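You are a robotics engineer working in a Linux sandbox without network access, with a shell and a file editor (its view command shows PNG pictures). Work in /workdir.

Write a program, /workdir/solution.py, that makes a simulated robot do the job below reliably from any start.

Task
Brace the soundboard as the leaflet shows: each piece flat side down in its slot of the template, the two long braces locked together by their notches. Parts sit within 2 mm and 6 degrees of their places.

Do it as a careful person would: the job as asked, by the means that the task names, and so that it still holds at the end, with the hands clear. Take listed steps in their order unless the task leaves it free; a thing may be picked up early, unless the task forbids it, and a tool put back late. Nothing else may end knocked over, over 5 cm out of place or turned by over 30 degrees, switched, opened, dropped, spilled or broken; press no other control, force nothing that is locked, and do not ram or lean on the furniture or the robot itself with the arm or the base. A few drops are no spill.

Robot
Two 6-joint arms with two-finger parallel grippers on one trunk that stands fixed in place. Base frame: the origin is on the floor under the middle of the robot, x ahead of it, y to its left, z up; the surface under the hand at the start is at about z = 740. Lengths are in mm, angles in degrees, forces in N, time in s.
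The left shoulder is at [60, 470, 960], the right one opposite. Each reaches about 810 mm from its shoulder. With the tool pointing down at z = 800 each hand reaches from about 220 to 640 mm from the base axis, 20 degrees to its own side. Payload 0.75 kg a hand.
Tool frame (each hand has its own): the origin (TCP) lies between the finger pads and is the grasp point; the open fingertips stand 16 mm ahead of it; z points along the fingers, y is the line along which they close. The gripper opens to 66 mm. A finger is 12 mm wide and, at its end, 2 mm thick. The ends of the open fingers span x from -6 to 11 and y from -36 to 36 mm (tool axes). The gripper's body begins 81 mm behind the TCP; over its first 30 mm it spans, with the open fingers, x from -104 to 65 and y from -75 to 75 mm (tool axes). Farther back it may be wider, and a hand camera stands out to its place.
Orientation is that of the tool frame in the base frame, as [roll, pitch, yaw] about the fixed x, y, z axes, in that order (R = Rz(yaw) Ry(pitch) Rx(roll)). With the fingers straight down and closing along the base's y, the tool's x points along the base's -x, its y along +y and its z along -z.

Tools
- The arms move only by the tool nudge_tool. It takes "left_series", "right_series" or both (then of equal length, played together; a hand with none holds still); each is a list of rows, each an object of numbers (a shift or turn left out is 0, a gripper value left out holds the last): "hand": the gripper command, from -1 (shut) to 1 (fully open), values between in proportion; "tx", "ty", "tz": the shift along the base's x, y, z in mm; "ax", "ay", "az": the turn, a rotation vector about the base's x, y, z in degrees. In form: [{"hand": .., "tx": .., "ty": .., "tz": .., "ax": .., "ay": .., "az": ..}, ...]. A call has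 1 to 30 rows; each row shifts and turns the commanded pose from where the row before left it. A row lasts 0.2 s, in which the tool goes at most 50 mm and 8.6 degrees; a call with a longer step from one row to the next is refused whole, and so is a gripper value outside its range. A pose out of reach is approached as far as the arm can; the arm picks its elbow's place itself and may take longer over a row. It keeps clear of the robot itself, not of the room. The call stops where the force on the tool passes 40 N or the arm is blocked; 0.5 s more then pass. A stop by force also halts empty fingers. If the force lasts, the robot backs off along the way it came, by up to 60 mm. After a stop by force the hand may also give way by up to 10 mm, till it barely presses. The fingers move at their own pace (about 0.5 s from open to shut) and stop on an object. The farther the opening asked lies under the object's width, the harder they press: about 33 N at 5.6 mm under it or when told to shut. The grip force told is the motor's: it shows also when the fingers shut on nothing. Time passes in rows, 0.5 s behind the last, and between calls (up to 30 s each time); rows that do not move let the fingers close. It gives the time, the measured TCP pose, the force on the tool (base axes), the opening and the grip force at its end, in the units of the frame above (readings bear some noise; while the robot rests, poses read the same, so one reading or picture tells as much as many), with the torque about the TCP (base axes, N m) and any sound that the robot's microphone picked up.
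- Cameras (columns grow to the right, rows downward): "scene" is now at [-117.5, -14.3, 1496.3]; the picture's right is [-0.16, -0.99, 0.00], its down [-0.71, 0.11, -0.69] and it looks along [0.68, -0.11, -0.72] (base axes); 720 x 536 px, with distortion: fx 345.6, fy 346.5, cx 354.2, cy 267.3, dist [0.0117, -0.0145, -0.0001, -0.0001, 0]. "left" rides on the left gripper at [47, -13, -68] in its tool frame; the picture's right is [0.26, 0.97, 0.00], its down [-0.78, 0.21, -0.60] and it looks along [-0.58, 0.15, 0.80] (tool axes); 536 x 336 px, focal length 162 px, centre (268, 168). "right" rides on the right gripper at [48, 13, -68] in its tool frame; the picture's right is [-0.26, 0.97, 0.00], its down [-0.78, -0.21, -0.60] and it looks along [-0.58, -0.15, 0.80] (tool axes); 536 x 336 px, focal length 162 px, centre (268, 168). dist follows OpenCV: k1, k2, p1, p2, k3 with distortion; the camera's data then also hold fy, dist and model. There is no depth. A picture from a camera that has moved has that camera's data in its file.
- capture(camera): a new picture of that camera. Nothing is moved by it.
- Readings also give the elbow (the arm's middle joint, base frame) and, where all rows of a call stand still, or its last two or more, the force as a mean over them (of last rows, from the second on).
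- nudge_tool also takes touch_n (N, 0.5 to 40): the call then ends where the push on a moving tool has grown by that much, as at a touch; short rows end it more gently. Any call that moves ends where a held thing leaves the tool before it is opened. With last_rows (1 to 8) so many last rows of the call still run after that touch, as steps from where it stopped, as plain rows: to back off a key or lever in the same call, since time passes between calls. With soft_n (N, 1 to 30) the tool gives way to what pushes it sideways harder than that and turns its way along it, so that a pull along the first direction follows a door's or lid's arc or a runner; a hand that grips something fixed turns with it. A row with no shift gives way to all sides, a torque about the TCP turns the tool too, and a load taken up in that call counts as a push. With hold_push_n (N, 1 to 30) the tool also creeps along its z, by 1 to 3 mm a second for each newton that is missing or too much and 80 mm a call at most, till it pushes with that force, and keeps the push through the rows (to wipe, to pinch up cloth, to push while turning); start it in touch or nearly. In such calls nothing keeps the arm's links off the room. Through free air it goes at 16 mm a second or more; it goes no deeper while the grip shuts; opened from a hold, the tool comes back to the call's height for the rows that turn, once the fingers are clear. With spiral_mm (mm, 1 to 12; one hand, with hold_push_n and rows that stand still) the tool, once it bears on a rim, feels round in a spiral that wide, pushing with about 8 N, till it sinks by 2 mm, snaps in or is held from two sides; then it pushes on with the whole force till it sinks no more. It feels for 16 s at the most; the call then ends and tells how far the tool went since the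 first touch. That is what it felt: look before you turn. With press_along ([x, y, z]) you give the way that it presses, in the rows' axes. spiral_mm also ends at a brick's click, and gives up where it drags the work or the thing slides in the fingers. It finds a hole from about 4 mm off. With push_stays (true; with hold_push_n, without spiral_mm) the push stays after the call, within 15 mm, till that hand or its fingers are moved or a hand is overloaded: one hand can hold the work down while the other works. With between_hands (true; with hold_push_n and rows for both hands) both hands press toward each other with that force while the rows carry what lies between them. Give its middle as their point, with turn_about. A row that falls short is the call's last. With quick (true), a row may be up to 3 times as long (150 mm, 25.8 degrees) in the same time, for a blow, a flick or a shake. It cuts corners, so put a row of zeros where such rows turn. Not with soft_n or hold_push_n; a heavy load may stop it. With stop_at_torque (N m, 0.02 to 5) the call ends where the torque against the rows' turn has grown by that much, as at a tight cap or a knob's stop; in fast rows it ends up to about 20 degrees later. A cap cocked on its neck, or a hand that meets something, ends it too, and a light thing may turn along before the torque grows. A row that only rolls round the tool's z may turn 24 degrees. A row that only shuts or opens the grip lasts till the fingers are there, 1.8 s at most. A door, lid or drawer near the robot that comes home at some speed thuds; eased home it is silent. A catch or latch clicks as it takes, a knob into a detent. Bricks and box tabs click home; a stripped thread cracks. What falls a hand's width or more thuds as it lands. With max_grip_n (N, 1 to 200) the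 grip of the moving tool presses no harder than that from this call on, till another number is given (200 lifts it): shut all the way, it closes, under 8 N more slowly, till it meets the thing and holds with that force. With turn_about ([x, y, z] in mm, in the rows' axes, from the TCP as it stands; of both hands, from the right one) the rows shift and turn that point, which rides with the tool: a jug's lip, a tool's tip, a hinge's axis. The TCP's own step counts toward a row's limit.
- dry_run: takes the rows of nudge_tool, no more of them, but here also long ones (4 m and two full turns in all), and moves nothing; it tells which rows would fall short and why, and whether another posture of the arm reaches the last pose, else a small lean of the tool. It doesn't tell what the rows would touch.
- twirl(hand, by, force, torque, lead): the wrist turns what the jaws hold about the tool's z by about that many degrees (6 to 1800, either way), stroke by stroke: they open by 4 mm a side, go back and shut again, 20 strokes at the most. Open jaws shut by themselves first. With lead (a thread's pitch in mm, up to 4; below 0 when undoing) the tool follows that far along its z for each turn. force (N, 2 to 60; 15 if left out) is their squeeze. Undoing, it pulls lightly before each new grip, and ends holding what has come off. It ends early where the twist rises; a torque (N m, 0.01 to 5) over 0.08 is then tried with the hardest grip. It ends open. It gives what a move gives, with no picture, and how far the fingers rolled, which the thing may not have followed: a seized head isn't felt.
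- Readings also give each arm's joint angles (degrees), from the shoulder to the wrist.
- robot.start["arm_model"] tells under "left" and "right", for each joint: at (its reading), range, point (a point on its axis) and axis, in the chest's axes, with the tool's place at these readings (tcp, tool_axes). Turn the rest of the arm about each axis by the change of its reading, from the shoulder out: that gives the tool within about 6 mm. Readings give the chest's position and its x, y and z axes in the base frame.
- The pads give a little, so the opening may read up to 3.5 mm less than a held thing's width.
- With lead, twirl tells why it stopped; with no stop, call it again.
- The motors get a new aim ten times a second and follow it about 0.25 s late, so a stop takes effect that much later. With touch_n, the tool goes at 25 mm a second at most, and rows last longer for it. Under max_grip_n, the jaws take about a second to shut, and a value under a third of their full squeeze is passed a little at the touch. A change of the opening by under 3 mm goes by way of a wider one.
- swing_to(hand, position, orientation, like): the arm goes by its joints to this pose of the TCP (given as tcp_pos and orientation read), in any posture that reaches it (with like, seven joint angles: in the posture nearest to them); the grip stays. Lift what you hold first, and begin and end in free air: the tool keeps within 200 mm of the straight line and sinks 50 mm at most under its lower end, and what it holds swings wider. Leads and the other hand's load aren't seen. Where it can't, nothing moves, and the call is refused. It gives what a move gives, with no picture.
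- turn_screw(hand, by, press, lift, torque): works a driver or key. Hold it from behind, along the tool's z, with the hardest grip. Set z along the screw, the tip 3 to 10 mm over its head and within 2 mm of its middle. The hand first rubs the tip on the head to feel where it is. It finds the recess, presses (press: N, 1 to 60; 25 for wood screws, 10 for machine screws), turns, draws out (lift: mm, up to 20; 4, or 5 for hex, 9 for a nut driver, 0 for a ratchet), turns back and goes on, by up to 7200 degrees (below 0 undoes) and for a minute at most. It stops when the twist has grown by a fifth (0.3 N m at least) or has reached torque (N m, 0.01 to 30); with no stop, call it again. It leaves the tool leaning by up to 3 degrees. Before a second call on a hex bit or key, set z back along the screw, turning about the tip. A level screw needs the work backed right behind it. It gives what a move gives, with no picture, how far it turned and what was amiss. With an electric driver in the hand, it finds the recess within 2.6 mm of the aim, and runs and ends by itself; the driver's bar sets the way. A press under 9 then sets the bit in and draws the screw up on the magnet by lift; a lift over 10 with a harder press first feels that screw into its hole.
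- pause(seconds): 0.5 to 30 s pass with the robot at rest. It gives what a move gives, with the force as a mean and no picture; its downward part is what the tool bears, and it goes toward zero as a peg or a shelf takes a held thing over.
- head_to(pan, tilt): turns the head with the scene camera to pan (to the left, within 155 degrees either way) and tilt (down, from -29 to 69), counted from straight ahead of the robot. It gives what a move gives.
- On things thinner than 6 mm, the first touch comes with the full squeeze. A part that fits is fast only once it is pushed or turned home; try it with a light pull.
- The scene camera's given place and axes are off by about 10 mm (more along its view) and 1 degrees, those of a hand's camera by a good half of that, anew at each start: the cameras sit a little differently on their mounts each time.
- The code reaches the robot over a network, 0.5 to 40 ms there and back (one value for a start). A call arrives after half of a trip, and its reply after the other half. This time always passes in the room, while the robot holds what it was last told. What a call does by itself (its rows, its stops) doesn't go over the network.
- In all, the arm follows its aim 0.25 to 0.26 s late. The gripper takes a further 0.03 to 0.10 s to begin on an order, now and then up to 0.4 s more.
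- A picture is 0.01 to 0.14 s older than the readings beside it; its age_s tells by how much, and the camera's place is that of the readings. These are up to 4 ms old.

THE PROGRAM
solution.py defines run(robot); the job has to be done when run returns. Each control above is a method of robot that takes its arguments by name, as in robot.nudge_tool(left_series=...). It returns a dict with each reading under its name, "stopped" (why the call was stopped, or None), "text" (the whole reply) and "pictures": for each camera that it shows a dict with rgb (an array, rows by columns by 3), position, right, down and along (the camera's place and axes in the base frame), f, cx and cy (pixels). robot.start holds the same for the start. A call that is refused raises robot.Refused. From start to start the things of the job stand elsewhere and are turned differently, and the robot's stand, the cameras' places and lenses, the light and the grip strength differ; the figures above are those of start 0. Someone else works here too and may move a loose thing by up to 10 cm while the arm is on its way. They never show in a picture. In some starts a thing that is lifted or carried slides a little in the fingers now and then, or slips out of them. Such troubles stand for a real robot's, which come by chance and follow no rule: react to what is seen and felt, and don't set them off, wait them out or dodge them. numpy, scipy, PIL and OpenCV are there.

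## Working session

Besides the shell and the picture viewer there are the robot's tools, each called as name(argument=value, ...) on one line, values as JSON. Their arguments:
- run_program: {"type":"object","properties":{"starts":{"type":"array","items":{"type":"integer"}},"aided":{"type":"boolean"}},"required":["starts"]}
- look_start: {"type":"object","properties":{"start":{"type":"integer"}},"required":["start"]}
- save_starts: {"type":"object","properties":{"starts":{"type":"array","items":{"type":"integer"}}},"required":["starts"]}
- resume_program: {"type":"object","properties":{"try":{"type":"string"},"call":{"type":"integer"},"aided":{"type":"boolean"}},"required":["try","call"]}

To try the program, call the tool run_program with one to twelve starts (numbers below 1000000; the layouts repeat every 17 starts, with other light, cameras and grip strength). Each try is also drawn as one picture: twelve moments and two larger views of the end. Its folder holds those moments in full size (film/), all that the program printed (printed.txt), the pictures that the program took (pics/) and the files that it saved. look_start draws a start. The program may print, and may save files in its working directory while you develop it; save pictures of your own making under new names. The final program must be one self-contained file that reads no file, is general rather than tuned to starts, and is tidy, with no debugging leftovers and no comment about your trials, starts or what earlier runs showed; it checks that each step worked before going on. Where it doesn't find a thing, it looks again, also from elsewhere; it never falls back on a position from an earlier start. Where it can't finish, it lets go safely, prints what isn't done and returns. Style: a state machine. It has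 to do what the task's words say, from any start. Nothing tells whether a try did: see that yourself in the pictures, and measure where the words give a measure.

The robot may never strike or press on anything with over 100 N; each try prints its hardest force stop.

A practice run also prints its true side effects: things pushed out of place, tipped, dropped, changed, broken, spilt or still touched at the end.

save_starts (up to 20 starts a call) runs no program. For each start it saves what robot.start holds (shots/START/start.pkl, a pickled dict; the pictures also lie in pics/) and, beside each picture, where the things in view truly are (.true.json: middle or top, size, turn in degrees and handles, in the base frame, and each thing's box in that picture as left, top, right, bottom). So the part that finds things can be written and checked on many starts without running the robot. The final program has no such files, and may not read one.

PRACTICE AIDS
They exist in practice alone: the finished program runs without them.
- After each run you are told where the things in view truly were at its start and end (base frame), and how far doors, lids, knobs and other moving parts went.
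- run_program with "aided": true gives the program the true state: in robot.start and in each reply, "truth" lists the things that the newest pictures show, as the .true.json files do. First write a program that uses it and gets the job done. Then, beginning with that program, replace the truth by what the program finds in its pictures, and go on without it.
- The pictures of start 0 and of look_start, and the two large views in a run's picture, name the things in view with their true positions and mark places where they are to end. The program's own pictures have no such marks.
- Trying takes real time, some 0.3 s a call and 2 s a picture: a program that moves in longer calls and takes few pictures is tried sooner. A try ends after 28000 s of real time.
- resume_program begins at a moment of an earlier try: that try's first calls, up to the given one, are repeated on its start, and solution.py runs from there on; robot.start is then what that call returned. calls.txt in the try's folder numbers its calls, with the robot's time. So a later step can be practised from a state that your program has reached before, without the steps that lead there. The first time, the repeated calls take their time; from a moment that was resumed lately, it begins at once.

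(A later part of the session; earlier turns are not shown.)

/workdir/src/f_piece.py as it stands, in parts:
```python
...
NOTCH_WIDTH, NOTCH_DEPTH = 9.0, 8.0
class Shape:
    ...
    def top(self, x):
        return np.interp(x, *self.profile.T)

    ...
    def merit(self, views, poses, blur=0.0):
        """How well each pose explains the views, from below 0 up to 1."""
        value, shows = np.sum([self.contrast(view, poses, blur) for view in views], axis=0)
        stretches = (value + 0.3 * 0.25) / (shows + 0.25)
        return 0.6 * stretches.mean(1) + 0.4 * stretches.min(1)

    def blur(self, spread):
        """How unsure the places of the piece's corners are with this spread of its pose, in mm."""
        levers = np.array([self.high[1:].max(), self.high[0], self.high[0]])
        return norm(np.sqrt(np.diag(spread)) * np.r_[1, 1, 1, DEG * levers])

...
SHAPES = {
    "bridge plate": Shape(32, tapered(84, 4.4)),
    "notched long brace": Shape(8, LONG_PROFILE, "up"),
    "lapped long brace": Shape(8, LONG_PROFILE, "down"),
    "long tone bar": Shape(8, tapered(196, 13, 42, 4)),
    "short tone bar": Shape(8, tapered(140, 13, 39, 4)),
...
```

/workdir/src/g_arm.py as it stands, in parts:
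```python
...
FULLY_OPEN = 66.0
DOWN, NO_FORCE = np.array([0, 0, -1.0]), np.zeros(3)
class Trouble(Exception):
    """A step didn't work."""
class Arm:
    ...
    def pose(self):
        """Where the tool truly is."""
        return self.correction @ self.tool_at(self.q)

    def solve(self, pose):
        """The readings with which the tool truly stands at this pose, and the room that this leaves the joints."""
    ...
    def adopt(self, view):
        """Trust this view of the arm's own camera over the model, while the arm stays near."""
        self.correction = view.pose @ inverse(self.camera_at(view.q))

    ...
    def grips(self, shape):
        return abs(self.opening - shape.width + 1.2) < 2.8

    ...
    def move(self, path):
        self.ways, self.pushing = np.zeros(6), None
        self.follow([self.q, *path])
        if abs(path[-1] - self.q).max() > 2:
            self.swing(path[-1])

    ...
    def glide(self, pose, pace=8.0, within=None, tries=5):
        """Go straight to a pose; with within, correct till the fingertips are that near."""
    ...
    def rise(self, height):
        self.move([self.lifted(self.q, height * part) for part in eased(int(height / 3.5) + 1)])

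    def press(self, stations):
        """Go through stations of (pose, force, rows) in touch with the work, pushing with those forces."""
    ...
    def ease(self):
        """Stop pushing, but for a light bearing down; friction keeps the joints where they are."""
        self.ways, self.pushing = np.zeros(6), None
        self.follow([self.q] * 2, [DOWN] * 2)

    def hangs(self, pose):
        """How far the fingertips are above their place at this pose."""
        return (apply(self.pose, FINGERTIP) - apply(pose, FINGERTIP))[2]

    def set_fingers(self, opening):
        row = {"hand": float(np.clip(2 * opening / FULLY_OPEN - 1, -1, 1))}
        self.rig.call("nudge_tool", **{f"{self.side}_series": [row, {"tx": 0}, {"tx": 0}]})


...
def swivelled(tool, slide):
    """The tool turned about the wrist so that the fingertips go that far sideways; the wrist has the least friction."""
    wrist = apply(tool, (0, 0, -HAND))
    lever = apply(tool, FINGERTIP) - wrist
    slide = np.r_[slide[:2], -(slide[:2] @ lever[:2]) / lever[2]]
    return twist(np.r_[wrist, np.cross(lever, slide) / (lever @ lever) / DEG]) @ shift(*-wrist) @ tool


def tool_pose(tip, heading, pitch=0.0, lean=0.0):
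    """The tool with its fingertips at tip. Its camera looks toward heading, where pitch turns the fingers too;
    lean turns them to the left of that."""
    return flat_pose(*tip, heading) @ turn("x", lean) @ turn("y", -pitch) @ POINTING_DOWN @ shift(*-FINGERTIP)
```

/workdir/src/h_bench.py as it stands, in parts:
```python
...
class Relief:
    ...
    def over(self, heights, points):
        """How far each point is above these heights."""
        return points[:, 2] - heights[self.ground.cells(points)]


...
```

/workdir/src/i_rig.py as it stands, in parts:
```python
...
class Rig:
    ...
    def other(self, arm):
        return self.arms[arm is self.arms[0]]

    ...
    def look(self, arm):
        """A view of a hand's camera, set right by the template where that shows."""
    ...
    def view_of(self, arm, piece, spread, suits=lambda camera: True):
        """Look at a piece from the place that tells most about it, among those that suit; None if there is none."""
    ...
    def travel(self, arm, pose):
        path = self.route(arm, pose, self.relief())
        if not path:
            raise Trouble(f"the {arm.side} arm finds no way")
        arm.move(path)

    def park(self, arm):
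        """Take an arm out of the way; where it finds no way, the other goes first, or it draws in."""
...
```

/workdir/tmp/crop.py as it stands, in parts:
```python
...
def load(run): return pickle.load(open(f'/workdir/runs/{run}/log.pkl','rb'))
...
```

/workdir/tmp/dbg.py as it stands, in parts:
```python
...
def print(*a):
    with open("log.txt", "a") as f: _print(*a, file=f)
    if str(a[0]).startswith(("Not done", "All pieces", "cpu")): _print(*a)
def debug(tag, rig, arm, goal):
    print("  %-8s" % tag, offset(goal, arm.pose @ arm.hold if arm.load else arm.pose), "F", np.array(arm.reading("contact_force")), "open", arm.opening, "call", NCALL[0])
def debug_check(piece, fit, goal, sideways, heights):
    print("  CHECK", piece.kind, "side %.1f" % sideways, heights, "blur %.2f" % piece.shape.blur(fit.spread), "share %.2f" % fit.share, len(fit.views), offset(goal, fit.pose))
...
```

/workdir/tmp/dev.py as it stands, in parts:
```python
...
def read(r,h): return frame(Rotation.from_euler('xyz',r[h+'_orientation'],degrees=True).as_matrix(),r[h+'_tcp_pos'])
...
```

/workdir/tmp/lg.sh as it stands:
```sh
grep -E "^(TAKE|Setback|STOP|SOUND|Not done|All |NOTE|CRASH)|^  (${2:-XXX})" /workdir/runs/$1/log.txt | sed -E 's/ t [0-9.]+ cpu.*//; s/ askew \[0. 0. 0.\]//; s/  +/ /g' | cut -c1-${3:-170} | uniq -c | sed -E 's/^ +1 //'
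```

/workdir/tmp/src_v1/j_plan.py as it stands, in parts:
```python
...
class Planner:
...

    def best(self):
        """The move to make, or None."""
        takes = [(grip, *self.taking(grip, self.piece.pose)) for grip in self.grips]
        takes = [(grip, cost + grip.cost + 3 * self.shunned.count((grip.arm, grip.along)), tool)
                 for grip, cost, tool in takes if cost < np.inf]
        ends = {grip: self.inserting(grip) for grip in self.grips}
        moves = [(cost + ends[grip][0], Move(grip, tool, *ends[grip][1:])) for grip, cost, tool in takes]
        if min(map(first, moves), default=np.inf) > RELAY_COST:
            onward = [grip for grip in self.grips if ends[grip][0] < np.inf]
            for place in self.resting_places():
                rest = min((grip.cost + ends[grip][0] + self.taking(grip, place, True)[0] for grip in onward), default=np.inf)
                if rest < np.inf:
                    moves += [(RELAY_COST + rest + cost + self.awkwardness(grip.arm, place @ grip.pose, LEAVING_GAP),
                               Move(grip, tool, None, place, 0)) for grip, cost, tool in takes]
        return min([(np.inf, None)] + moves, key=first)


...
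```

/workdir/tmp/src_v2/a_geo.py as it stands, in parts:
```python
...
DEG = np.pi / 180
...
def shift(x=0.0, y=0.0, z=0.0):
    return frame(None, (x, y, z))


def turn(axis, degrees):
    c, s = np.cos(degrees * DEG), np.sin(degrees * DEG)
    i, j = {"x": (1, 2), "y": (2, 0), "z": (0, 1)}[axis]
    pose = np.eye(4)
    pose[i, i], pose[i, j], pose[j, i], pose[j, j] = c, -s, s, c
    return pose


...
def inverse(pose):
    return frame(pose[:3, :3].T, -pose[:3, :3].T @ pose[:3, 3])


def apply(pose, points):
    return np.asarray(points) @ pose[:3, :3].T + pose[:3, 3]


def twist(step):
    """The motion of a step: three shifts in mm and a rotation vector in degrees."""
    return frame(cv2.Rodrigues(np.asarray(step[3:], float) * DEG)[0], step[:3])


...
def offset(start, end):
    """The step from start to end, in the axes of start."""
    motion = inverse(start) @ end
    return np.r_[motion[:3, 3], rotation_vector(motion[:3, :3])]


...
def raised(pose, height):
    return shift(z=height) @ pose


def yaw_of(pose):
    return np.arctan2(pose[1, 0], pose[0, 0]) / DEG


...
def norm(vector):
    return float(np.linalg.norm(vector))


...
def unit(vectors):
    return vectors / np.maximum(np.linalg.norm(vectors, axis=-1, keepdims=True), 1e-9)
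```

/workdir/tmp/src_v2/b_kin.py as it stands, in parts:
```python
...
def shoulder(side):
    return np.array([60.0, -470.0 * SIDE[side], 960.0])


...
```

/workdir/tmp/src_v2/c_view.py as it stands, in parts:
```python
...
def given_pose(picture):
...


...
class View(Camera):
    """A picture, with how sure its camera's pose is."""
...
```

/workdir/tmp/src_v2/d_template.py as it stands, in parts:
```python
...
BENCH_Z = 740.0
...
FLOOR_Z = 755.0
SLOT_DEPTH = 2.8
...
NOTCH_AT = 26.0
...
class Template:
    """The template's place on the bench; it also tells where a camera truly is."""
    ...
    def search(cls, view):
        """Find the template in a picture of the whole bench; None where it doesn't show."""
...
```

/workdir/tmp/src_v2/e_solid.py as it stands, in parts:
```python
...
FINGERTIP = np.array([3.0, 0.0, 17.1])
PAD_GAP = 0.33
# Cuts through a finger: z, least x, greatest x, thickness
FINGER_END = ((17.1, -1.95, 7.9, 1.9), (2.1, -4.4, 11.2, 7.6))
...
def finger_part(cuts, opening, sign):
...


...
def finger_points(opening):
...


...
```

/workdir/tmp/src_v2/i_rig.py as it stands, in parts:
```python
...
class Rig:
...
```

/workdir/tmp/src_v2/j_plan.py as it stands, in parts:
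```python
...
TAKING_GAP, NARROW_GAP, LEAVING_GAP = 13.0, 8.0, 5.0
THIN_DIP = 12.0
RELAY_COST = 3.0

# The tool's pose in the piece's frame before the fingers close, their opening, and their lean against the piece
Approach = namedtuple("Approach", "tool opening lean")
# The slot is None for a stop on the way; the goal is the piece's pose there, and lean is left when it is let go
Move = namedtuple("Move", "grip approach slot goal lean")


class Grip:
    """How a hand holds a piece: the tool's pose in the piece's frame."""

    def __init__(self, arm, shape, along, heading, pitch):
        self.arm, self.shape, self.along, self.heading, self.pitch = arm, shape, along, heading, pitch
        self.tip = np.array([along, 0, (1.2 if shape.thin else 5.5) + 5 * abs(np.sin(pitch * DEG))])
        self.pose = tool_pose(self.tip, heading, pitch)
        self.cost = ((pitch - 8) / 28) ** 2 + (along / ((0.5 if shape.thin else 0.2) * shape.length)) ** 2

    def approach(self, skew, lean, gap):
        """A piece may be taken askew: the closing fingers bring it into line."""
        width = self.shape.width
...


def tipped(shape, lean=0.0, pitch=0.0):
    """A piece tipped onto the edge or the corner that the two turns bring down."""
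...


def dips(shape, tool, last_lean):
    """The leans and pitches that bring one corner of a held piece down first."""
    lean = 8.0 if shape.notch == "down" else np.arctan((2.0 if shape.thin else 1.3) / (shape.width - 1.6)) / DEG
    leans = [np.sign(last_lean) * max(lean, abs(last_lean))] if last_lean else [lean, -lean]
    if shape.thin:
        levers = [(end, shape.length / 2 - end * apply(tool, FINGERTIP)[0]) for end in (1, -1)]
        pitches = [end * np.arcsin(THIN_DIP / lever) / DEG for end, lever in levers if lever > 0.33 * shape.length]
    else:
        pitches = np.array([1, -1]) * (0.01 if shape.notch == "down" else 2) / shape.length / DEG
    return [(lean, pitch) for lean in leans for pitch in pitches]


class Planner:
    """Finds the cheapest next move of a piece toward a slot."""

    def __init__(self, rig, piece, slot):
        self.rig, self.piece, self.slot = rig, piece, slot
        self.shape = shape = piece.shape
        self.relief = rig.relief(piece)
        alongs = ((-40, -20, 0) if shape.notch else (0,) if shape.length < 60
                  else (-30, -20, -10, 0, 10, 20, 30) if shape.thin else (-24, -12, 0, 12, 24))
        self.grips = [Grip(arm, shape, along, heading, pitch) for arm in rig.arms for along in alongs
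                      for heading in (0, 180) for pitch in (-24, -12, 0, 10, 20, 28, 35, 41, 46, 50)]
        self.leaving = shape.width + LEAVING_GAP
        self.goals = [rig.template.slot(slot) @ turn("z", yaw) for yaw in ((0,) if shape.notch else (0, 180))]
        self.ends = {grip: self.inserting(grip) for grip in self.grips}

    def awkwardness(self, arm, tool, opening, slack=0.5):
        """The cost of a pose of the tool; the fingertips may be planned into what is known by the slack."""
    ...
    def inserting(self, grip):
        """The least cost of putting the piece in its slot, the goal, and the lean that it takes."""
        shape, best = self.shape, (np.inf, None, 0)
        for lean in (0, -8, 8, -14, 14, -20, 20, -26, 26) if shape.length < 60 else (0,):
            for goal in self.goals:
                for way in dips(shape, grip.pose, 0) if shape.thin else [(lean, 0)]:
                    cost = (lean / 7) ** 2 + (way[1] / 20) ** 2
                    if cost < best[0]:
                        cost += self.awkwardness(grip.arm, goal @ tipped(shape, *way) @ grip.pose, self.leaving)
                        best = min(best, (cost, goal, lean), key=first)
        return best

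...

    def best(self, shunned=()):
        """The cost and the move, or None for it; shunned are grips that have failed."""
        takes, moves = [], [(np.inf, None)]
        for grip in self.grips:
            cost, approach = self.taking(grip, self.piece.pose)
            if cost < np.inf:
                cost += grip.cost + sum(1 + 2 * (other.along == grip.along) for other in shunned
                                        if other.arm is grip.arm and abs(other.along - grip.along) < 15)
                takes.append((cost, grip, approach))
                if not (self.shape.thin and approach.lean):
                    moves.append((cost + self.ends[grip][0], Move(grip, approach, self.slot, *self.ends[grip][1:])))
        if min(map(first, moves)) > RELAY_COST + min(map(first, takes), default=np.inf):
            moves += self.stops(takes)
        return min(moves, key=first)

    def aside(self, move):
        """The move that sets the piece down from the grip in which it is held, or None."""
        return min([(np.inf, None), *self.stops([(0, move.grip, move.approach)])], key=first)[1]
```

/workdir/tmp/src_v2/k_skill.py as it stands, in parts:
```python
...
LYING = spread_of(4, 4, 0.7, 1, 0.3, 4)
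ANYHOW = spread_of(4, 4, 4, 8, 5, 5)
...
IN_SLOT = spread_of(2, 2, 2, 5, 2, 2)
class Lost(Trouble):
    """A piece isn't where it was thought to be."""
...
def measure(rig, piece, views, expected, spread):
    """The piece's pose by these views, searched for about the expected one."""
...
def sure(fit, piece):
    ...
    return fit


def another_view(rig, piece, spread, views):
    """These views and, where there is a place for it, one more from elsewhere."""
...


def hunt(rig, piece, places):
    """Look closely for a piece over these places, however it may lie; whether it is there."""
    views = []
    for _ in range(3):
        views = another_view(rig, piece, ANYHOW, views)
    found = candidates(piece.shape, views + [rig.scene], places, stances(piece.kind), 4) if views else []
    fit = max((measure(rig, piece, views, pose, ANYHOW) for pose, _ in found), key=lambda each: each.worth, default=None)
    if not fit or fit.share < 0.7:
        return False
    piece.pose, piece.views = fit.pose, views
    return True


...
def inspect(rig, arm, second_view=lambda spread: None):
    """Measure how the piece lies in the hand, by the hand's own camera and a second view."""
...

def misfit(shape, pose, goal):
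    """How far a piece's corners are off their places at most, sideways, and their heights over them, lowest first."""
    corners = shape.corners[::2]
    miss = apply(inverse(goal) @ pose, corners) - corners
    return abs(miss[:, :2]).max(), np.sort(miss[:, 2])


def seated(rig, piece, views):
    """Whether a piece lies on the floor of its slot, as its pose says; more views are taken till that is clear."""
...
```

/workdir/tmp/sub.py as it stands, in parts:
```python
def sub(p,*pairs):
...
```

```bash
cd /workdir; grep -h "SOUND" runs/015_*/log.txt | cut -c1-200 | head; grep -il "click" runs/015_*/*.txt | head; tail -5 runs/015_start0/calls.txt | cut -c1-200; ls runs/015_start0 | grep -v fit; cat tmp/sub.py
```

```text
441 1034.5 s nudge_tool
442 1034.5 s capture
443 1037.9 s nudge_tool
444 1037.9 s capture
445 1045.3 s nudge_tool
calls.txt
film
film.png
log.pkl
log.txt
pics
printed.txt
solution.py
def sub(p,*pairs):
    p='/workdir/'+(p if '/' in p else 'src/'+p); s=open(p).read()
    for a,b in pairs:
        assert a in s,(p,a); s=s.replace(a,b)
    open(p,'w').write(s)
```

```bash
cd /workdir; for s in 6 12 15; do echo "== $s"; bash tmp/lg.sh 015_start$s "grasp|down|hover|corner|flat|seen|CHECK|fit" 190 | head -22; done
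```

```text
== 6
 fit001 bridge plate [-0.29 0.22 -0.27 -0.05 -0.08 0.32] sd [0.9 0.76 0.64 0.29 0.2 0.21] hits [116, 100, 112] [116, 100, 116] share 0.99 strain 1 [0, 0, 0]
 fit002 bridge plate [ 1.19 -0.05 0.01 2.68 1.39 -7.55] sd [0.91 0.83 0.73 0.31 0.2 0.22] hits [116, 99, 112] [116, 100, 116] share 0.98 strain 3 [0, 0, 0]
 fit003 bridge plate [-0.13 0.43 -0.62 -0.87 -2.52 -0.9 ] sd [0.92 1.03 0.91 0.72 0.31 0.31] hits [8, 12, 46] [116, 116, 116] share 0.19 strain 1 [0, 0, 0]
 fit004 bridge plate [-3.85 2.92 0.54 0.49 -3.42 4.02] sd [1.16 1.03 0.8 0.66 0.31 0.35] hits [14, 23, 49] [105, 116, 116] share 0.26 strain 4 [0, 0, 0]
TAKE bridge plate [ 535.8 -362.2 749.4] yaw 35 tilt 12 right along -30 heading 0 pitch 28 open 45 -> [465. 100. 758.] lean 0 call 48
 fit005 bridge plate [ 0. -0.18 0.22 -0.1 -0.05 -0.03] sd [0.81 0.71 0.63 0.27 0.17 0.17] hits [116, 99, 112, 116] [116, 100, 116, 116] share 0.99 strain 1 [0, 0, 0, 0]
 grasp [ 0.7 0.35 0.5 -0.02 0.1 0.04] F [0.7 0.1 2.6] open 45.0 call 57
 down [ 1.45 -0.01 1.02 -0.01 -0.48 -0.18] F [1.9 3.5 9.8] open 30.8 call 63
 fit006 bridge plate [-0.88 0.02 0.04 0.69 -0.49 -1.32] sd [0.06 0.06 0.07 0.24 0.08 0.07] hits [111, 115, 111] [116, 116, 115] share 0.97 strain 8 [1, 1, 1]
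 fit007 bridge plate [-0.88 0.07 0.01 0.35 -0.39 -1.13] sd [0.06 0.06 0.07 0.24 0.08 0.07] hits [111, 115, 111] [116, 116, 115] share 0.97 strain 8 [1, 1, 1]
 fit008 bridge plate [-0.67 0.18 0.24 1.64 -0.28 -1.18] sd [0.06 0.06 0.07 0.24 0.08 0.07] hits [111, 115, 111] [116, 116, 115] share 0.97 strain 8 [1, 1, 1]
 fit009 bridge plate [ 3.98 -4.54 -6.66 -34.63 1.78 -1.58] sd [0.06 0.06 0.07 0.24 0.08 0.07] hits [111, 114, 111] [116, 116, 115] share 0.97 strain 32 [1, 1, 1]
TAKE bridge plate [466.4 101.1 757.9] yaw 44 tilt 0 left along 10 heading 0 pitch 10 open 45 -> bridge plate lean 0 call 80
 fit010 bridge plate [ 0.04 -0.09 -0.02 -0.08 -0.06 0.04] sd [0.05 0.05 0.07 0.23 0.08 0.06] hits [111, 115, 110, 113] [116, 116, 115, 116] share 0.97 strain 12 [1, 1, 1, 1]
 grasp [-0.53 -0.66 -1.51 0.03 -0.03 -0.01] F [ 0.1 0.3 -2.7] open 45.1 call 91
 fit011 bridge plate [ 0.42 -0.05 2.2 -0.17 -0.17 -0.05] sd [0.13 0.08 0.36 0.56 0.23 0.11] hits [78] [85] share 0.92 strain 2 [1]
 fit012 bridge plate [0.46 0.19 1.23 1.08 0.45 0.15] sd [0.06 0.07 0.13 0.44 0.17 0.1 ] hits [70, 85] [85, 85] share 0.91 strain 5 [1, 1]
 hover [ 2.81 -0.76 14.9 -3.76 -12.94 0.49] F [-8.3 8.4 1.9] open 30.8 call 103
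 corner [ 1.86 4.62 5.47 0.4 -12.98 0.51] F [ 9.8 -5.8 7.9] open 3.3 call 104
 flat [ 3.54 2.8 4.66 -0.02 -0.29 0.6 ] F [-7.3 7.7 14.8] open 3.3 call 105
 fit013 bridge plate [ 0.61 -0.15 -1.57 1.3 -0.04 -0.13] sd [0.2 0.07 0.29 1.05 0.27 0.11] hits [55, 52] [116, 104] share 0.49 strain 1 [1, 1]
 CHECK bridge plate side 0.6 [-1.96 -1.9 -1.24 -1.17] blur 0.51 share 0.49 2 [ 0.61 -0.15 -1.57 1.3 -0.04 -0.13]
== 12
 fit001 bridge plate [ 0.04 0.19 0.07 0.29 -0.27 0.11] sd [0.93 0.89 0.77 0.32 0.21 0.24] hits [110, 111, 82] [110, 116, 86] share 0.97 strain 0 [0, 0, 0]
 fit002 bridge plate [ 1.24 -0.99 -0.35 2.43 3.94 -9.21] sd [0.93 0.89 0.77 0.31 0.21 0.24] hits [110, 112, 82] [110, 116, 86] share 0.97 strain 5 [0, 0, 0]
 fit003 bridge plate [-0.63 -0.13 0.82 1.6 -0.51 -0.22] sd [0.96 1.15 0.82 0.67 0.56 0.37] hits [11, 26, 20] [79, 83, 69] share 0.25 strain 2 [0, 0, 0]
 fit004 bridge plate [-1.67 -0.56 -3.17 -7.76 -9.35 1.93] sd [1.63 1.13 1.29 1.12 1.12 0.41] hits [28, 23, 0] [87, 103, 0] share 0.27 strain 6 [0, 0, 0]
TAKE bridge plate [ 549.1 -302.1 750. ] yaw 41 tilt 14 right along -30 heading 0 pitch 20 open 45 -> [465. 77. 758.] lean 0 call 50
 fit005 bridge plate [ 0.05 -0.03 0.2 -0.05 -0.11 0.03] sd [0.55 0.42 0.49 0.27 0.15 0.15] hits [110, 112, 82, 115] [110, 116, 86, 116] share 0.98 strain 1 [0, 0, 0, 1]
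 grasp [ 0.04 -0.58 -0.2 0.1 -0.05 -0.04] F [-2.3 -0.7 -0.3] open 44.8 call 61
 down [-1.46 -0.53 -1.77 -0.02 0.09 -0.11] F [0.9 0.5 7.8] open 30.8 call 67
 fit006 bridge plate [ 0.28 -0.07 0.78 -18.21 1.05 0.89] sd [0.36 0.18 0.24 0.67 0.27 0.31] hits [24, 7, 5] [116, 103, 116] share 0.11 strain 6 [1, 1, 1]
 fit007 bridge plate [-0.98 -0.24 0.24 -4.65 0.62 3.24] sd [0.15 0.13 0.09 0.52 0.16 0.13] hits [35, 61, 36] [105, 74, 106] share 0.46 strain 6 [1, 1, 1]
 fit008 bridge plate [-1.44 -2.08 0.94 -4.99 0.69 0.34] sd [0.14 0.16 0.12 0.57 0.17 0.12] hits [36, 68, 37] [106, 75, 107] share 0.49 strain 6 [1, 1, 1]
 fit009 bridge plate [-0.68 -3.39 1.33 -2.35 0.19 -1.27] sd [0.38 0.22 0.77 0.46 1.06 0.45] hits [24, 4, 6] [116, 116, 116] share 0.10 strain 2 [1, 1, 1]
Setback: the bridge plate isn't where it should be
 fit010 bridge plate [ -2.13 -11.62 -13.08 -12.11 -7.67 2.59] sd [0.3 0.24 0.35 0.49 0.17 0.14] hits [50, 70, 43] [56, 76, 52] share 0.89 strain 29 [0, 1, 1]
 fit011 bridge plate [-0.03 0.1 0.09 0.23 -0.51 0.53] sd [3.4 2.31 2.78 2.77 3.98 4.39] hits [0, 3, 0] [0, 64, 0] share 0.05 strain 0 [0, 1, 1]
 fit012 bridge plate [ 0. -0.84 0.62 0.59 -0.76 -0.44] sd [4. 2.58 2.83 3.24 3.28 3.62] hits [0, 6, 0] [0, 73, 0] share 0.08 strain 0 [0, 1, 1]
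 fit013 bridge plate [ 4.62 -6.85 6.71 -10.29 -12.77 -13.22] sd [2.13 0.4 0.93 1.26 2.27 1.15] hits [0, 2, 61] [0, 66, 116] share 0.35 strain 23 [0, 1, 1]
Setback: no hand can bring the bridge plate to its slot
 fit014 bridge plate [-0.33 0.71 -0.31 -1.48 0.18 -0.34] sd [0.12 0.11 0.14 0.33 0.09 0.08] hits [102, 104, 103] [116, 116, 113] share 0.90 strain 5 [1, 1, 1]
 fit015 bridge plate [ 1.26 -1.19 -4.78 -19.19 -18.29 6.87] sd [3.11 2.23 1.4 1.29 0.8 1.33] hits [0, 62, 0] [0, 116, 0] share 0.53 strain 25 [1, 1, 1]
 fit016 bridge plate [ 1.73 10.08 -14.98 -2.67 4.52 -10.4 ] sd [0.36 0.25 0.28 0.59 0.28 0.22] hits [83, 44, 0] [116, 116, 0] share 0.55 strain 34 [1, 1, 1]
 fit017 bridge plate [ 0.35 8. 0.32 14.28 6.82 13.38] sd [0.12 0.11 0.14 0.33 0.09 0.08] hits [102, 104, 103] [116, 116, 113] share 0.90 strain 21 [1, 1, 1]
== 15
 fit001 bridge plate [ 0.3 0.29 -0.56 -0.54 0.2 -0.24] sd [0.3 0.29 0.44 0.41 0.19 0.1 ] hits [116, 108, 115] [116, 108, 116] share 1.00 strain 3 [0, 0, 1]
 fit002 bridge plate [ 0.28 0.19 -0.66 -1.36 0.17 -0.16] sd [0.3 0.29 0.44 0.41 0.19 0.1 ] hits [116, 108, 115] [116, 108, 116] share 1.00 strain 3 [0, 0, 1]
 fit003 bridge plate [ 0.28 0.37 -0.6 -0.2 0.16 -0.04] sd [0.3 0.29 0.44 0.41 0.19 0.1 ] hits [116, 108, 115] [116, 108, 116] share 1.00 strain 3 [0, 0, 1]
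 fit004 bridge plate [ 0.21 -0.62 -1.77 -17.1 -2.31 0.39] sd [0.3 0.29 0.44 0.41 0.19 0.1 ] hits [116, 108, 115] [116, 108, 116] share 1.00 strain 8 [0, 0, 1]
TAKE bridge plate [ 563.7 -361. 739.8] yaw 104 tilt 0 right along 30 heading 180 pitch 20 open 45 -> [457. 16. 758.] lean 0 call 51
 fit005 bridge plate [-0.04 0.01 0.1 0.02 0.06 -0.01] sd [0.28 0.28 0.41 0.37 0.16 0.1 ] hits [116, 108, 115, 109] [116, 108, 116, 109] share 1.00 strain 3 [0, 0, 1, 0]
 grasp [ 0.84 0.95 -1.66 -0.27 0.27 0. ] F [-8.5 -2. 2.4] open 45.0 call 61
 down [ 0.31 1.5 1.06 0.43 0.06 -0.08] F [-3.2 -2.5 6.2] open 30.8 call 69
 fit006 bridge plate [ 0.27 0.02 -0.24 -0.71 -0.99 -0.03] sd [0.25 0.18 0.3 1.05 0.62 0.34] hits [0, 13, 6] [0, 115, 116] share 0.08 strain 0 [1, 1, 1]
 fit007 bridge plate [-0.16 -0.96 0.84 -6.04 -0.5 1.43] sd [0.27 0.33 0.52 1.45 1.4 0.75] hits [0, 7, 5] [0, 107, 116] share 0.05 strain 1 [1, 1, 1]
 fit008 bridge plate [ 0.05 -0.29 -0.21 -1.11 -0.17 -0.09] sd [0.54 0.14 0.33 0.83 0.7 0.37] hits [7, 6, 4] [103, 103, 116] share 0.05 strain 1 [1, 1, 1]
 fit009 bridge plate [ -1.03 0.89 3.08 -23.94 -6.26 4.45] sd [0.17 0.23 0.25 0.6 0.33 0.31] hits [0, 34, 68] [0, 102, 116] share 0.47 strain 12 [1, 1, 1]
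Setback: the bridge plate isn't where it should be
 fit010 bridge plate [-0. 0.71 0.23 0.89 -2.21 0.54] sd [4. 0.22 0.18 0.7 0.34 0.54] hits [0, 12, 53] [0, 103, 93] share 0.33 strain 0 [1, 1, 1]
 fit011 bridge plate [ 1.16 7.67 4.59 1.62 -0.79 7.34] sd [0.65 0.23 0.17 0.68 0.28 0.42] hits [0, 16, 47] [0, 93, 83] share 0.36 strain 7 [1, 1, 1]
 fit012 bridge plate [ 0.23 1.04 0.34 2.13 -1.24 1.13] sd [0.54 0.2 0.24 0.64 0.26 0.43] hits [57, 4, 11] [87, 109, 86] share 0.26 strain 0 [1, 1, 1]
 fit013 bridge plate [ 0.03 2.83 1.07 1.93 -0.83 -4.14] sd [4. 0.29 0.26 0.67 0.44 0.53] hits [31, 17, 16] [77, 101, 75] share 0.25 strain 6 [1, 1, 1]
 fit014 bridge plate [0. 0. 0. 0. 0. 0.] sd [4. 4. 4. 8. 5. 5.] hits [0, 0, 0] [0, 0, 0] share 0.00 strain 0 [1, 1, 1]
 fit015 bridge plate [ 0.26 -12.2 -4.26 2.56 4.76 -6.88] sd [3.99 1.29 2.7 5.63 4.08 2.88] hits [0, 43, 0] [0, 116, 0] share 0.37 strain 13 [1, 1, 1]
 fit016 bridge plate [-0. 0.2 0.5 -2.2 -1.6 0.54] sd [4. 0.68 0.76 1.56 1.01 1.04] hits [28, 3, 18] [41, 76, 116] share 0.21 strain 0 [1, 1, 1]
 fit017 bridge plate [ 0.01 -13.06 -2.87 -4.62 20.57 1.04] sd [4. 0.7 0.36 7.88 0.27 0.18] hits [0, 69, 0] [0, 85, 0] share 0.81 strain 29 [1, 1, 1]
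Setback: no hand can bring the bridge plate to its slot
```

```bash
cd /workdir/tmp; cat dev.py; cat > t21.py <<'E'
from dev import *
class R: pass
for s in range(17):
    r=R(); r.start=st=pickle.load(open(f'../shots/{s}/start.pkl','rb')); rig=Rig(r)
    pic=st['pictures']['scene']; v=View('scene',pic,given_pose(pic),None); T=Template.search(v)
    sh=SHAPES['finger brace']; out=[]
    for slot in ('far lower finger brace',):
        goals=[T.slot(slot)@turn('z',y) for y in (0,180)]
        L,Rr=rig.arms
        for lean in (0,13.4,17,20,23,26,29,32):
            out.append(max(Rr.solve(g@tipped(sh,sg*lean)@Grip(Rr,sh,0,h,p).pose)[1] for g in goals for sg in (1,-1) for h in (0,180) for p in (-12,0,10,20,28,35)))
        o2=[max(L.solve(g@tipped(sh,sg*lean)@Grip(L,sh,a*sa,h,p).pose)[1] for g in goals for sg in (1,-1) for sa in (1,-1) for h in (0,180) for lean in (0,13.4)) for a,p in ((0,41),(0,50),(8,50),(12,50),(8,55))]
    print(s,T.pose[:2,3].round(),round(yaw_of(T.pose)),np.round(out),np.round(o2))
E
python t21.py
```

```text
import glob,pickle,sys,time,json
exec(''.join(open(f).read() for f in sorted(glob.glob('/workdir/src/*.py'))))
np.set_printoptions(suppress=True,linewidth=170,precision=2)
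def read(r,h): return frame(Rotation.from_euler('xyz',r[h+'_orientation'],degrees=True).as_matrix(),r[h+'_tcp_pos'])
def blackmask(v):
    g=blurred(v.raw,1); m=((g.max(2)<48)&(g[...,0]<1.2*g[...,1]+1)&(g[...,1]<1.2*g[...,0]+1)).astype(np.uint8)
    m=cv2.morphologyEx(m,cv2.MORPH_OPEN,np.ones((5,5))); return cv2.dilate(m,np.ones((5,5))).astype(np.float32)
0 [ 505. -125.] -91 [-inf  28.  34.  32.  34.  30.  26.  22.] [-inf -inf -14.  -9.  -6.]
1 [ 450. -166.] -90 [38. 38. 33. 29. 25. 21. 18. 15.] [-inf -23.  -9.  -5.  -4.]
2 [ 485. -112.] -90 [-5. 32. 36. 35. 32. 28. 24. 20.] [-inf   2.   6.   5.   6.]
3 [ 503. -101.] -90 [-inf  21.  28.  32.  29.  32.  27.  23.] [-inf  -2.   4.   6.   4.]
4 [ 502. -137.] -90 [ 1. 33. 36. 34. 34. 29. 25. 22.] [-inf -inf -inf -17. -11.]
5 [ 511. -131.] -90 [-inf  28.  33.  33.  32.  32.  27.  24.] [-inf -inf -inf -19. -13.]
6 [554. -21.] -91 [-inf -inf -inf -inf -inf -inf -inf  -4.] [1. 7. 9. 9. 5.]
7 [ 456. -124.] -91 [22. 40. 36. 31. 26. 22. 18. 15.] [-5.  6.  6.  8.  7.]
8 [537. -23.] -90 [-inf -inf -inf -inf -inf -inf   1.   9.] [9. 7. 8. 8. 3.]
9 [503. -72.] -90 [-inf   7.  17.  23.  27.  27.  29.  24.] [2. 7. 6. 5. 2.]
10 [ 501. -119.] -91 [-inf  28.  34.  32.  34.  30.  25.  21.] [-inf -16.  -6.  -3.  -1.]
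11 [ 533. -120.] -91 [-inf  14.  21.  27.  30.  27.  29.  27.] [-inf -inf -inf -inf -inf]
12 [556.  -2.] -90 [-inf -inf -inf -inf -inf -inf -inf -inf] [9. 9. 8. 8. 5.]
13 [ 507. -122.] -90 [-inf  27.  32.  33.  32.  31.  27.  23.] [-inf -inf -11.  -7.  -4.]
14 [563. -72.] -90 [-inf -inf -inf -inf  -9.   4.  11.  17.] [-inf -inf -18. -11.  -7.]
15 [548. -63.] -89 [-inf -inf -inf -inf   0.   9.  15.  20.] [-inf  -5.   2.   4.   3.]
16 [ 498. -132.] -91 [ 1. 33. 36. 35. 33. 29. 25. 21.] [-inf -inf -15. -10.  -7.]
```

```bash
cd /workdir/tmp; cat > e30.py <<'E'
from sub import sub
s=open('/workdir/src/k_skill.py').read()
head=s[:s.index('def misfit(')]
tail='''def seated(rig, piece, goal, views, most_roll):
    """Whether a piece lies flat on the floor of its slot; more views are taken till that is clear."""
    for more in (2, 1, 0):
        fit = measure(rig, piece, views, goal, IN_SLOT)
        along, across, heights, roll = misfit(piece.shape, fit.pose, goal)
        debug_check(piece, fit, goal, max(along, across), heights)
        clear = fit.share > 0.55 and (piece.shape.blur(fit.spread) < 0.75 or not more)
        if clear and max(along, across) < 1.8 and heights[-1] < 1.4 and roll < most_roll:
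            piece.pose = goal
            return True
        if more:
            views = another_view(rig, piece, fit.spread if fit.share > 0.55 else IN_SLOT, views)
    piece.pose, piece.views = sure(fit, piece).pose, views
    return False


# ----------------------------------------------------------------------------
# Handling a piece
# ----------------------------------------------------------------------------

def come_over(rig, piece, arm, tool):
    """Bring a hand over its place on a piece, and measure the piece again with that hand's own camera."""
    rig.park(rig.other(arm))
    rig.travel(arm, raised(piece.pose @ tool, 30))
    spread = ANYHOW if piece.views[1:] else LYING
    fit = sure(measure(rig, piece, piece.views + [rig.look(arm)], piece.pose, spread), piece)
    if len(fit.hits[-1]) < 0.5 * fit.shown[-1]:
        raise Lost(piece)
    arm.adopt(fit.views[-1])
    piece.pose, piece.views = fit.pose, []


def take(rig, piece, move):
    arm, shape = move.grip.arm, piece.shape
    come_over(rig, piece, arm, move.approach.tool)
    tool, relief = piece.pose @ move.approach.tool, rig.relief(piece)
    arm.set_fingers(move.approach.opening)
    sunk = -relief.over(relief.known, apply(tool, finger_points(move.approach.opening))).min()
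    arm.glide(raised(tool, 16), within=1.5)
    arm.glide(raised(tool, max(sunk, 0)), pace=4, within=0.9 if shape.thin else 1.3, tries=3)
    if sunk > 0:
        arm.press([(tool, NO_FORCE, 3), (tool, 1.5 * DOWN, 2)])
    debug("grasp", rig, arm, tool)
    if arm.hangs(tool) > max(sunk, 0) + (1.6 if shape.thin else 3):
        raise Trouble(f"something keeps the fingers off the {piece.kind}")
    arm.set_fingers(0)
    if not arm.grips(shape):
        raise Trouble(f"the fingers missed the {piece.kind}")
    seen = offset(move.approach.tool, inverse(piece.pose) @ arm.pose)
    arm.load, arm.hold = piece, inverse(move.grip.pose @ twist(seen * [1, 0, 1, 0, 1, 0]))
    arm.rise(15)


def let_go(arm, pose):
    """Open the fingers on a piece that will come to rest at this pose, and withdraw."""
    piece = arm.load
    arm.ease()
    arm.set_fingers(piece.shape.width + LEAVING_GAP)
    piece.pose, arm.load = pose, None
    arm.rise(22)
    arm.set_fingers(FULLY_OPEN)


def set_down(rig, arm, pose):
    tool = pose @ inverse(arm.hold)
    rig.park(rig.other(arm))
    rig.travel(arm, raised(tool, 14))
    arm.adopt(rig.look(arm))
    arm.glide(raised(tool, 6), pace=3, within=1.5)
    arm.press([(tool, NO_FORCE, 7), (tool, 2.5 * DOWN, 4)])
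    debug("down", rig, arm, pose)
    let_go(arm, pose)


def press_home(rig, piece, goal, arm, touch):
    """Bear on a piece that is nearly in its slot with the shut fingertips, and draw it the rest of the way."""
    come_over(rig, piece, arm, touch.tool)
    tool = piece.pose @ touch.tool
    slide = (apply(goal, touch.spot) - apply(piece.pose, touch.spot)) * [1, 1, 0]
    arm.set_fingers(0)
    arm.glide(raised(tool, 5), pace=4, within=1)
    drawn = swivelled(tool, slide + 0.7 * unit(slide))
    arm.press([(tool, NO_FORCE, 6), (tool, 3 * DOWN, 3)])
    debug("touch", rig, arm, tool)
    arm.press([(drawn, 3.5 * DOWN + min(norm(slide), 2) * unit(slide), 7), (swivelled(tool, slide), 6 * DOWN, 4)])
    debug("drawn", rig, arm, tool)
    arm.ease()
    arm.rise(22)
    arm.set_fingers(FULLY_OPEN)


class Insertion:
    """Dips a corner of a piece into its slot, slides it into the slot's corner, and lays the piece flat."""

    def __init__(self, rig, move, attempt):
        self.rig, self.arm, self.goal, self.last_lean = rig, move.grip.arm, move.goal, move.lean
        self.shape = self.arm.load.shape
        relief = rig.relief()
        rooms = {way: self.room(way, relief) for way in dips(self.shape, inverse(self.arm.hold), move.lean)}
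        ways = [way for way in rooms if rooms[way] > 2] or [way for way in rooms if rooms[way] > -3]
        if not ways:
            raise Trouble(f"the {self.arm.load.kind} can't be put in from this grip")
        pointing = 0 if self.shape.thin else (self.goal @ inverse(self.arm.hold))[:3, 2] @ self.goal[:3, 0]
        ways.sort(key=lambda way: -min(rooms[way], 25) - 40 * pointing * np.sign(way[1]))
        self.lean, self.pitch = ways[attempt % len(ways)]
        self.along, self.across = np.sign(self.pitch) * self.goal[:3, 0], -np.sign(self.lean) * self.goal[:3, 1]

    def room(self, way, relief):
        """The room that this way of dipping leaves the joints; less where the fingers come close to other pieces."""
        low, high = self.tool(*way, (1, 1), 1), self.tool(*way, (2, 2), 13)
        close = relief.over(relief.known, apply(low, finger_points(self.arm.opening + 3))).min() < -0.5
        return min(self.arm.solve(low)[1], self.arm.solve(high)[1], 1 if close else np.inf)

    def tool(self, lean, pitch, inward=(0, 0), height=0.0):
        at = shift(-np.sign(pitch) * inward[0], np.sign(lean) * inward[1], height)
        return self.goal @ at @ tipped(self.shape, lean, pitch) @ inverse(self.arm.hold)

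    def tipped_at(self, inward, height):
        return self.tool(self.lean, self.pitch, inward, height)

    def slid(self, tool, along, across):
        return swivelled(tool, along * self.along + across * self.across)

    def push(self, down, along=0.0, across=0.0):
        return down * DOWN + along * self.along + across * self.across

    def hover(self, inward, height):
        rig, arm = self.rig, self.arm
        rig.park(rig.other(arm))
        rig.travel(arm, self.tipped_at(inward, height + 7))
        inspect(rig, arm, lambda spread: rig.view_of(rig.other(arm), arm.load, spread))
        arm.glide(self.tipped_at(inward, height + 3), pace=3, within=0.9 if inward[0] else 0.7)
        debug("hover", rig, arm, self.goal)

    def lay_thin(self):
        """Lead one end into the slot's end. The piece then turns flat between the fingers as they come down."""
        arm = self.arm
        self.hover((4, 2.5), SLOT_DEPTH)
        down, cornered = self.tipped_at((4, 2.5), 0.3), self.tool(0, self.pitch)
        arm.press([(down, NO_FORCE, 7), (down, self.push(1.5), 2), (self.slid(down, 0, 3), self.push(1.5, 0, 2), 6),
                   (self.tool(0, self.pitch, (4, 0)), self.push(2, 0, 2), 6), (cornered, self.push(2, 3, 1), 7)])
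        debug("corner", self.rig, arm, self.goal)
        if not arm.grips(self.shape):
            raise Trouble(f"the {arm.load.kind} has turned over in the fingers")
        tool = self.tool(0, self.pitch, (THIN_DIP * np.tan(abs(self.pitch) * DEG / 2), 0))
        tool = raised(tool, FLOOR_Z + SLOT_DEPTH - apply(tool, finger_points(arm.opening))[:, 2].min())
        arm.press([(tool, self.push(4, 2), 9), (tool, self.push(6, 2), 3)])
        debug("flat", self.rig, arm, tool @ arm.hold)

    def into_corner(self):
        """Slide the low corner to the slot's end and to its side, and farther while the piece hangs on the rim."""
        arm = self.arm
        self.hover((3, 1.8), SLOT_DEPTH)
        down = self.tipped_at((3, 1.8), 0.3)
        arm.press([(down, NO_FORCE, 7), (down, self.push(2.5), 3)])
        debug("landed", self.rig, arm, self.goal)
        for more in (0, 1.5, 3):
            arm.press([(self.slid(down, 1.5 * more, 2 + more), self.push(3, 0, 2.5), 5),
                       (self.slid(down, 3.3 + more, 2 + more), self.push(3, 2.5, 1.5), 6)])
            debug("corner %.1f" % arm.hangs(down), self.rig, arm, self.goal)
            if arm.hangs(down) < 0:
                break

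    def over_notch(self):
        """Lead the lapped brace into the other's notch, and feel along in short steps till its own takes."""
        arm = self.arm
        self.hover((0, 1.2), 2 * NOTCH_DEPTH)
        down = self.tipped_at((0, 1.2), 2)
        arm.press([(down, NO_FORCE, 15)])
        for along in (0, 0.8, 1.6, 0, -0.8, -1.6, -2.4, -3.2, 0, 1.6, 2.4, 3.2):
            arm.press([(self.slid(down, along, 1.2), self.push(2, 0.5 * along, 1.5), 4)])
            debug("notch %.1f" % along, self.rig, arm, self.goal)
            if arm.hangs(down) < 2.5:
                self.along = np.zeros(3)
                return
        raise Trouble("the notches don't meet")

    def is_in(self):
        """Whether the low edge is seen inside the slot, so that the piece may be let go."""
        rig, arm = self.rig, self.arm
        inspect(rig, arm, lambda spread: rig.look(rig.other(arm)))
        debug("seen", rig, arm, self.goal)
        along, across, heights, _ = misfit(self.shape, arm.load.pose, self.goal)
        if self.last_lean:
            return heights[0] < 1.2 and along < 1.5 and across < 1.8 + abs(self.last_lean) / 25
        return heights[-1] < 2 and max(along, across) < 1.8

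    def run(self):
        if self.shape.thin:
            self.lay_thin()
            return True
        if self.shape.notch == "down":
            self.over_notch()
        else:
            self.into_corner()
        if not self.last_lean:
            flat = self.tool(0, 0)
            self.arm.press([(flat, self.push(5, 1, 1.5), 8), (flat, self.push(6), 3)])
            debug("flat", self.rig, self.arm, self.goal)
        return self.shape.notch == "down" or self.is_in()


'''
open('/workdir/src/k_skill.py','w').write(head+tail)
sub('k_skill.py',('''    fit = max((measure(rig, piece, views, pose, ANYHOW) for pose, _ in found), key=lambda each: each.worth, default=None)
    if not fit or fit.share < 0.7:
        return False
    piece.pose, piece.views = fit.pose, views
    return True
''','''    fits = [fit for fit in (measure(rig, piece, views, pose, ANYHOW) for pose, _ in found) if credible(fit)]
    if fits:
        piece.pose, piece.views = max(fits, key=lambda fit: fit.worth).pose, views
    return bool(fits)
'''),('''def hunt(''','''def credible(fit):
    """Whether most of the outline shows in two views, round something of wood that isn't sunk in the bench."""
    shape, hits = fit.shape, sorted(map(len, fit.hits))
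    return (fit.worth > 0.65 and hits[-2:][0] > 0.35 * len(shape.points) and shape.merit(fit.views, fit.pose[None])[0] > 0.3
            and apply(fit.pose, shape.corners)[:, 2].min() > BENCH_Z - 3)


def hunt('''))
sub('g_arm.py',('''    return twist(np.r_[wrist, np.cross(lever, slide) / (lever @ lever) / DEG]) @ shift(*-wrist) @ tool
''','''    turned = twist(np.r_[wrist, np.cross(lever, slide) / (lever @ lever) / DEG]) @ shift(*-wrist) @ tool
    return raised(turned, -max(slide[2], 0))
'''))
sub('j_plan.py',('''Move = namedtuple("Move", "grip approach slot goal lean")
''','''Move = namedtuple("Move", "grip approach slot goal lean")
# A spot on a piece's top, and the tool's pose with its shut fingertips there, both in the piece's frame
Touch = namedtuple("Touch", "spot tool")
'''),('''    def __init__(self, arm, shape, along, heading, pitch):''','''    def __init__(self, arm, shape, along, heading, pitch, shunned):'''),
('''        self.cost = ((pitch - 8) / 28) ** 2 + (along / ((0.5 if shape.thin else 0.2) * shape.length)) ** 2
''','''        self.cost = ((pitch - 8) / 28) ** 2 + (along / ((0.5 if shape.thin else 0.2) * shape.length)) ** 2
        self.cost += sum(1 + (other.pitch == pitch) for other in shunned if other.arm is arm and abs(other.along - along) < 11)
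'''),('''def dips(''','''def misfit(shape, pose, goal):
    """How far a piece's lower corners are off their places along and across, their heights, lowest first, and its roll."""
    corners, local = shape.corners[::2], inverse(goal) @ pose
    miss = apply(local, corners) - corners
    return *abs(miss[:, :2]).max(0), np.sort(miss[:, 2]), abs(np.arcsin(local[2, 1])) / DEG


def dips('''),('''    """Finds the cheapest next move of a piece toward a slot."""

    def __init__(self, rig, piece, slot):''','''    """Finds the cheapest next move of a piece toward a slot; shunned are grips that have failed."""

    def __init__(self, rig, piece, slot, shunned=()):'''),('''(0,) if shape.length < 60
''','''(-8, 0, 8) if shape.length < 60
'''),('Grip(arm, shape, along, heading, pitch) for','Grip(arm, shape, along, heading, pitch, shunned) for'),
('''        for lean in (0, -8, 8, -14, 14, -20, 20, -26, 26) if shape.length < 60 else (0,):
''','''        for lean in np.outer(LAST_LEANS, (1, -1)).flat if shape.length < 60 else (0,):
'''),('cost = (lean / 7) ** 2 + (way[1] / 20) ** 2','cost = (max(abs(lean) - 9, 0) / 6) ** 2 + (way[1] / 20) ** 2'),
('RELAY_COST = 3.0\n','RELAY_COST = 3.0\n# Where the arm can\'t reach with a small piece upright, it lets it go leaning, and the piece falls back by itself\nLAST_LEANS = (0, 13.5, 17, 20, 23, 26, 29, 32)\n'),
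('''    def best(self, shunned=()):
        """The cost and the move, or None for it; shunned are grips that have failed."""''','''    def best(self):
        """The cost and the move, or None for it."""'''),
('''                cost += grip.cost + sum(1 + 2 * (other.along == grip.along) for other in shunned
                                        if other.arm is grip.arm and abs(other.along - grip.along) < 15)
''','''                cost += grip.cost
'''),
('''    def aside(self, move):''','''    def touching(self):
        """For a piece that is nearly in its slot: its goal, a hand and a touch to press it home with; else None."""
        shape, pose, ways = self.shape, self.piece.pose, [(np.inf, None)]
        goal = min(self.goals, key=lambda goal: misfit(shape, pose, goal)[0])
        along, across, heights, roll = misfit(shape, pose, goal)
        if along > 6 or across > 4.5 or heights[0] > 4 or roll > 33:
            return None
        x = NOTCH_AT if shape.notch == "down" else 0.2 * shape.length * np.clip(pose[2, 0] * shape.length / 2, -1, 1)
        spot = np.array([x + 12 * (shape.notch == "up" and abs(x - NOTCH_AT) < 11), 0, shape.top(x)])
        for arm in self.rig.arms:
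            bearing = np.arctan2(*(apply(pose, spot) - shoulder(arm.side))[1::-1]) / DEG
            for pitch in (10, 18, 26, 34, 42):
                tool = tool_pose(apply(pose, spot), bearing, pitch) @ shift(TIP_HALF_WIDTH)
                cost = (pitch / 20) ** 2 + self.awkwardness(arm, tool, 0)
                ways.append((cost, (goal, arm, Touch(spot, inverse(pose) @ tool))))
        return min(ways, key=first)[1]

    def aside(self, move):'''))
sub('e_solid.py',('PAD_GAP = 0.33\n','PAD_GAP, TIP_HALF_WIDTH = 0.33, 4.9\n'))
E
python e30.py; python - <<'E'
exec(open('dev.py').read())
t=tool_pose((0,0,0),0,30); print(apply(t,finger_part(FINGER_END,0,1))[:4]); t=t@shift(-4.9); print(apply(t,finger_part(FINGER_END,0,1))[:4])
E
```

```text
[[ 4.29  0.33  2.48]
 [ 4.29  2.23  2.48]
 [-4.24  0.33 -2.45]
 [-4.24  2.23 -2.45]]
[[8.53 0.33 4.93]
 [8.53 2.23 4.93]
 [0.   0.33 0.  ]
 [0.   2.23 0.  ]]
```

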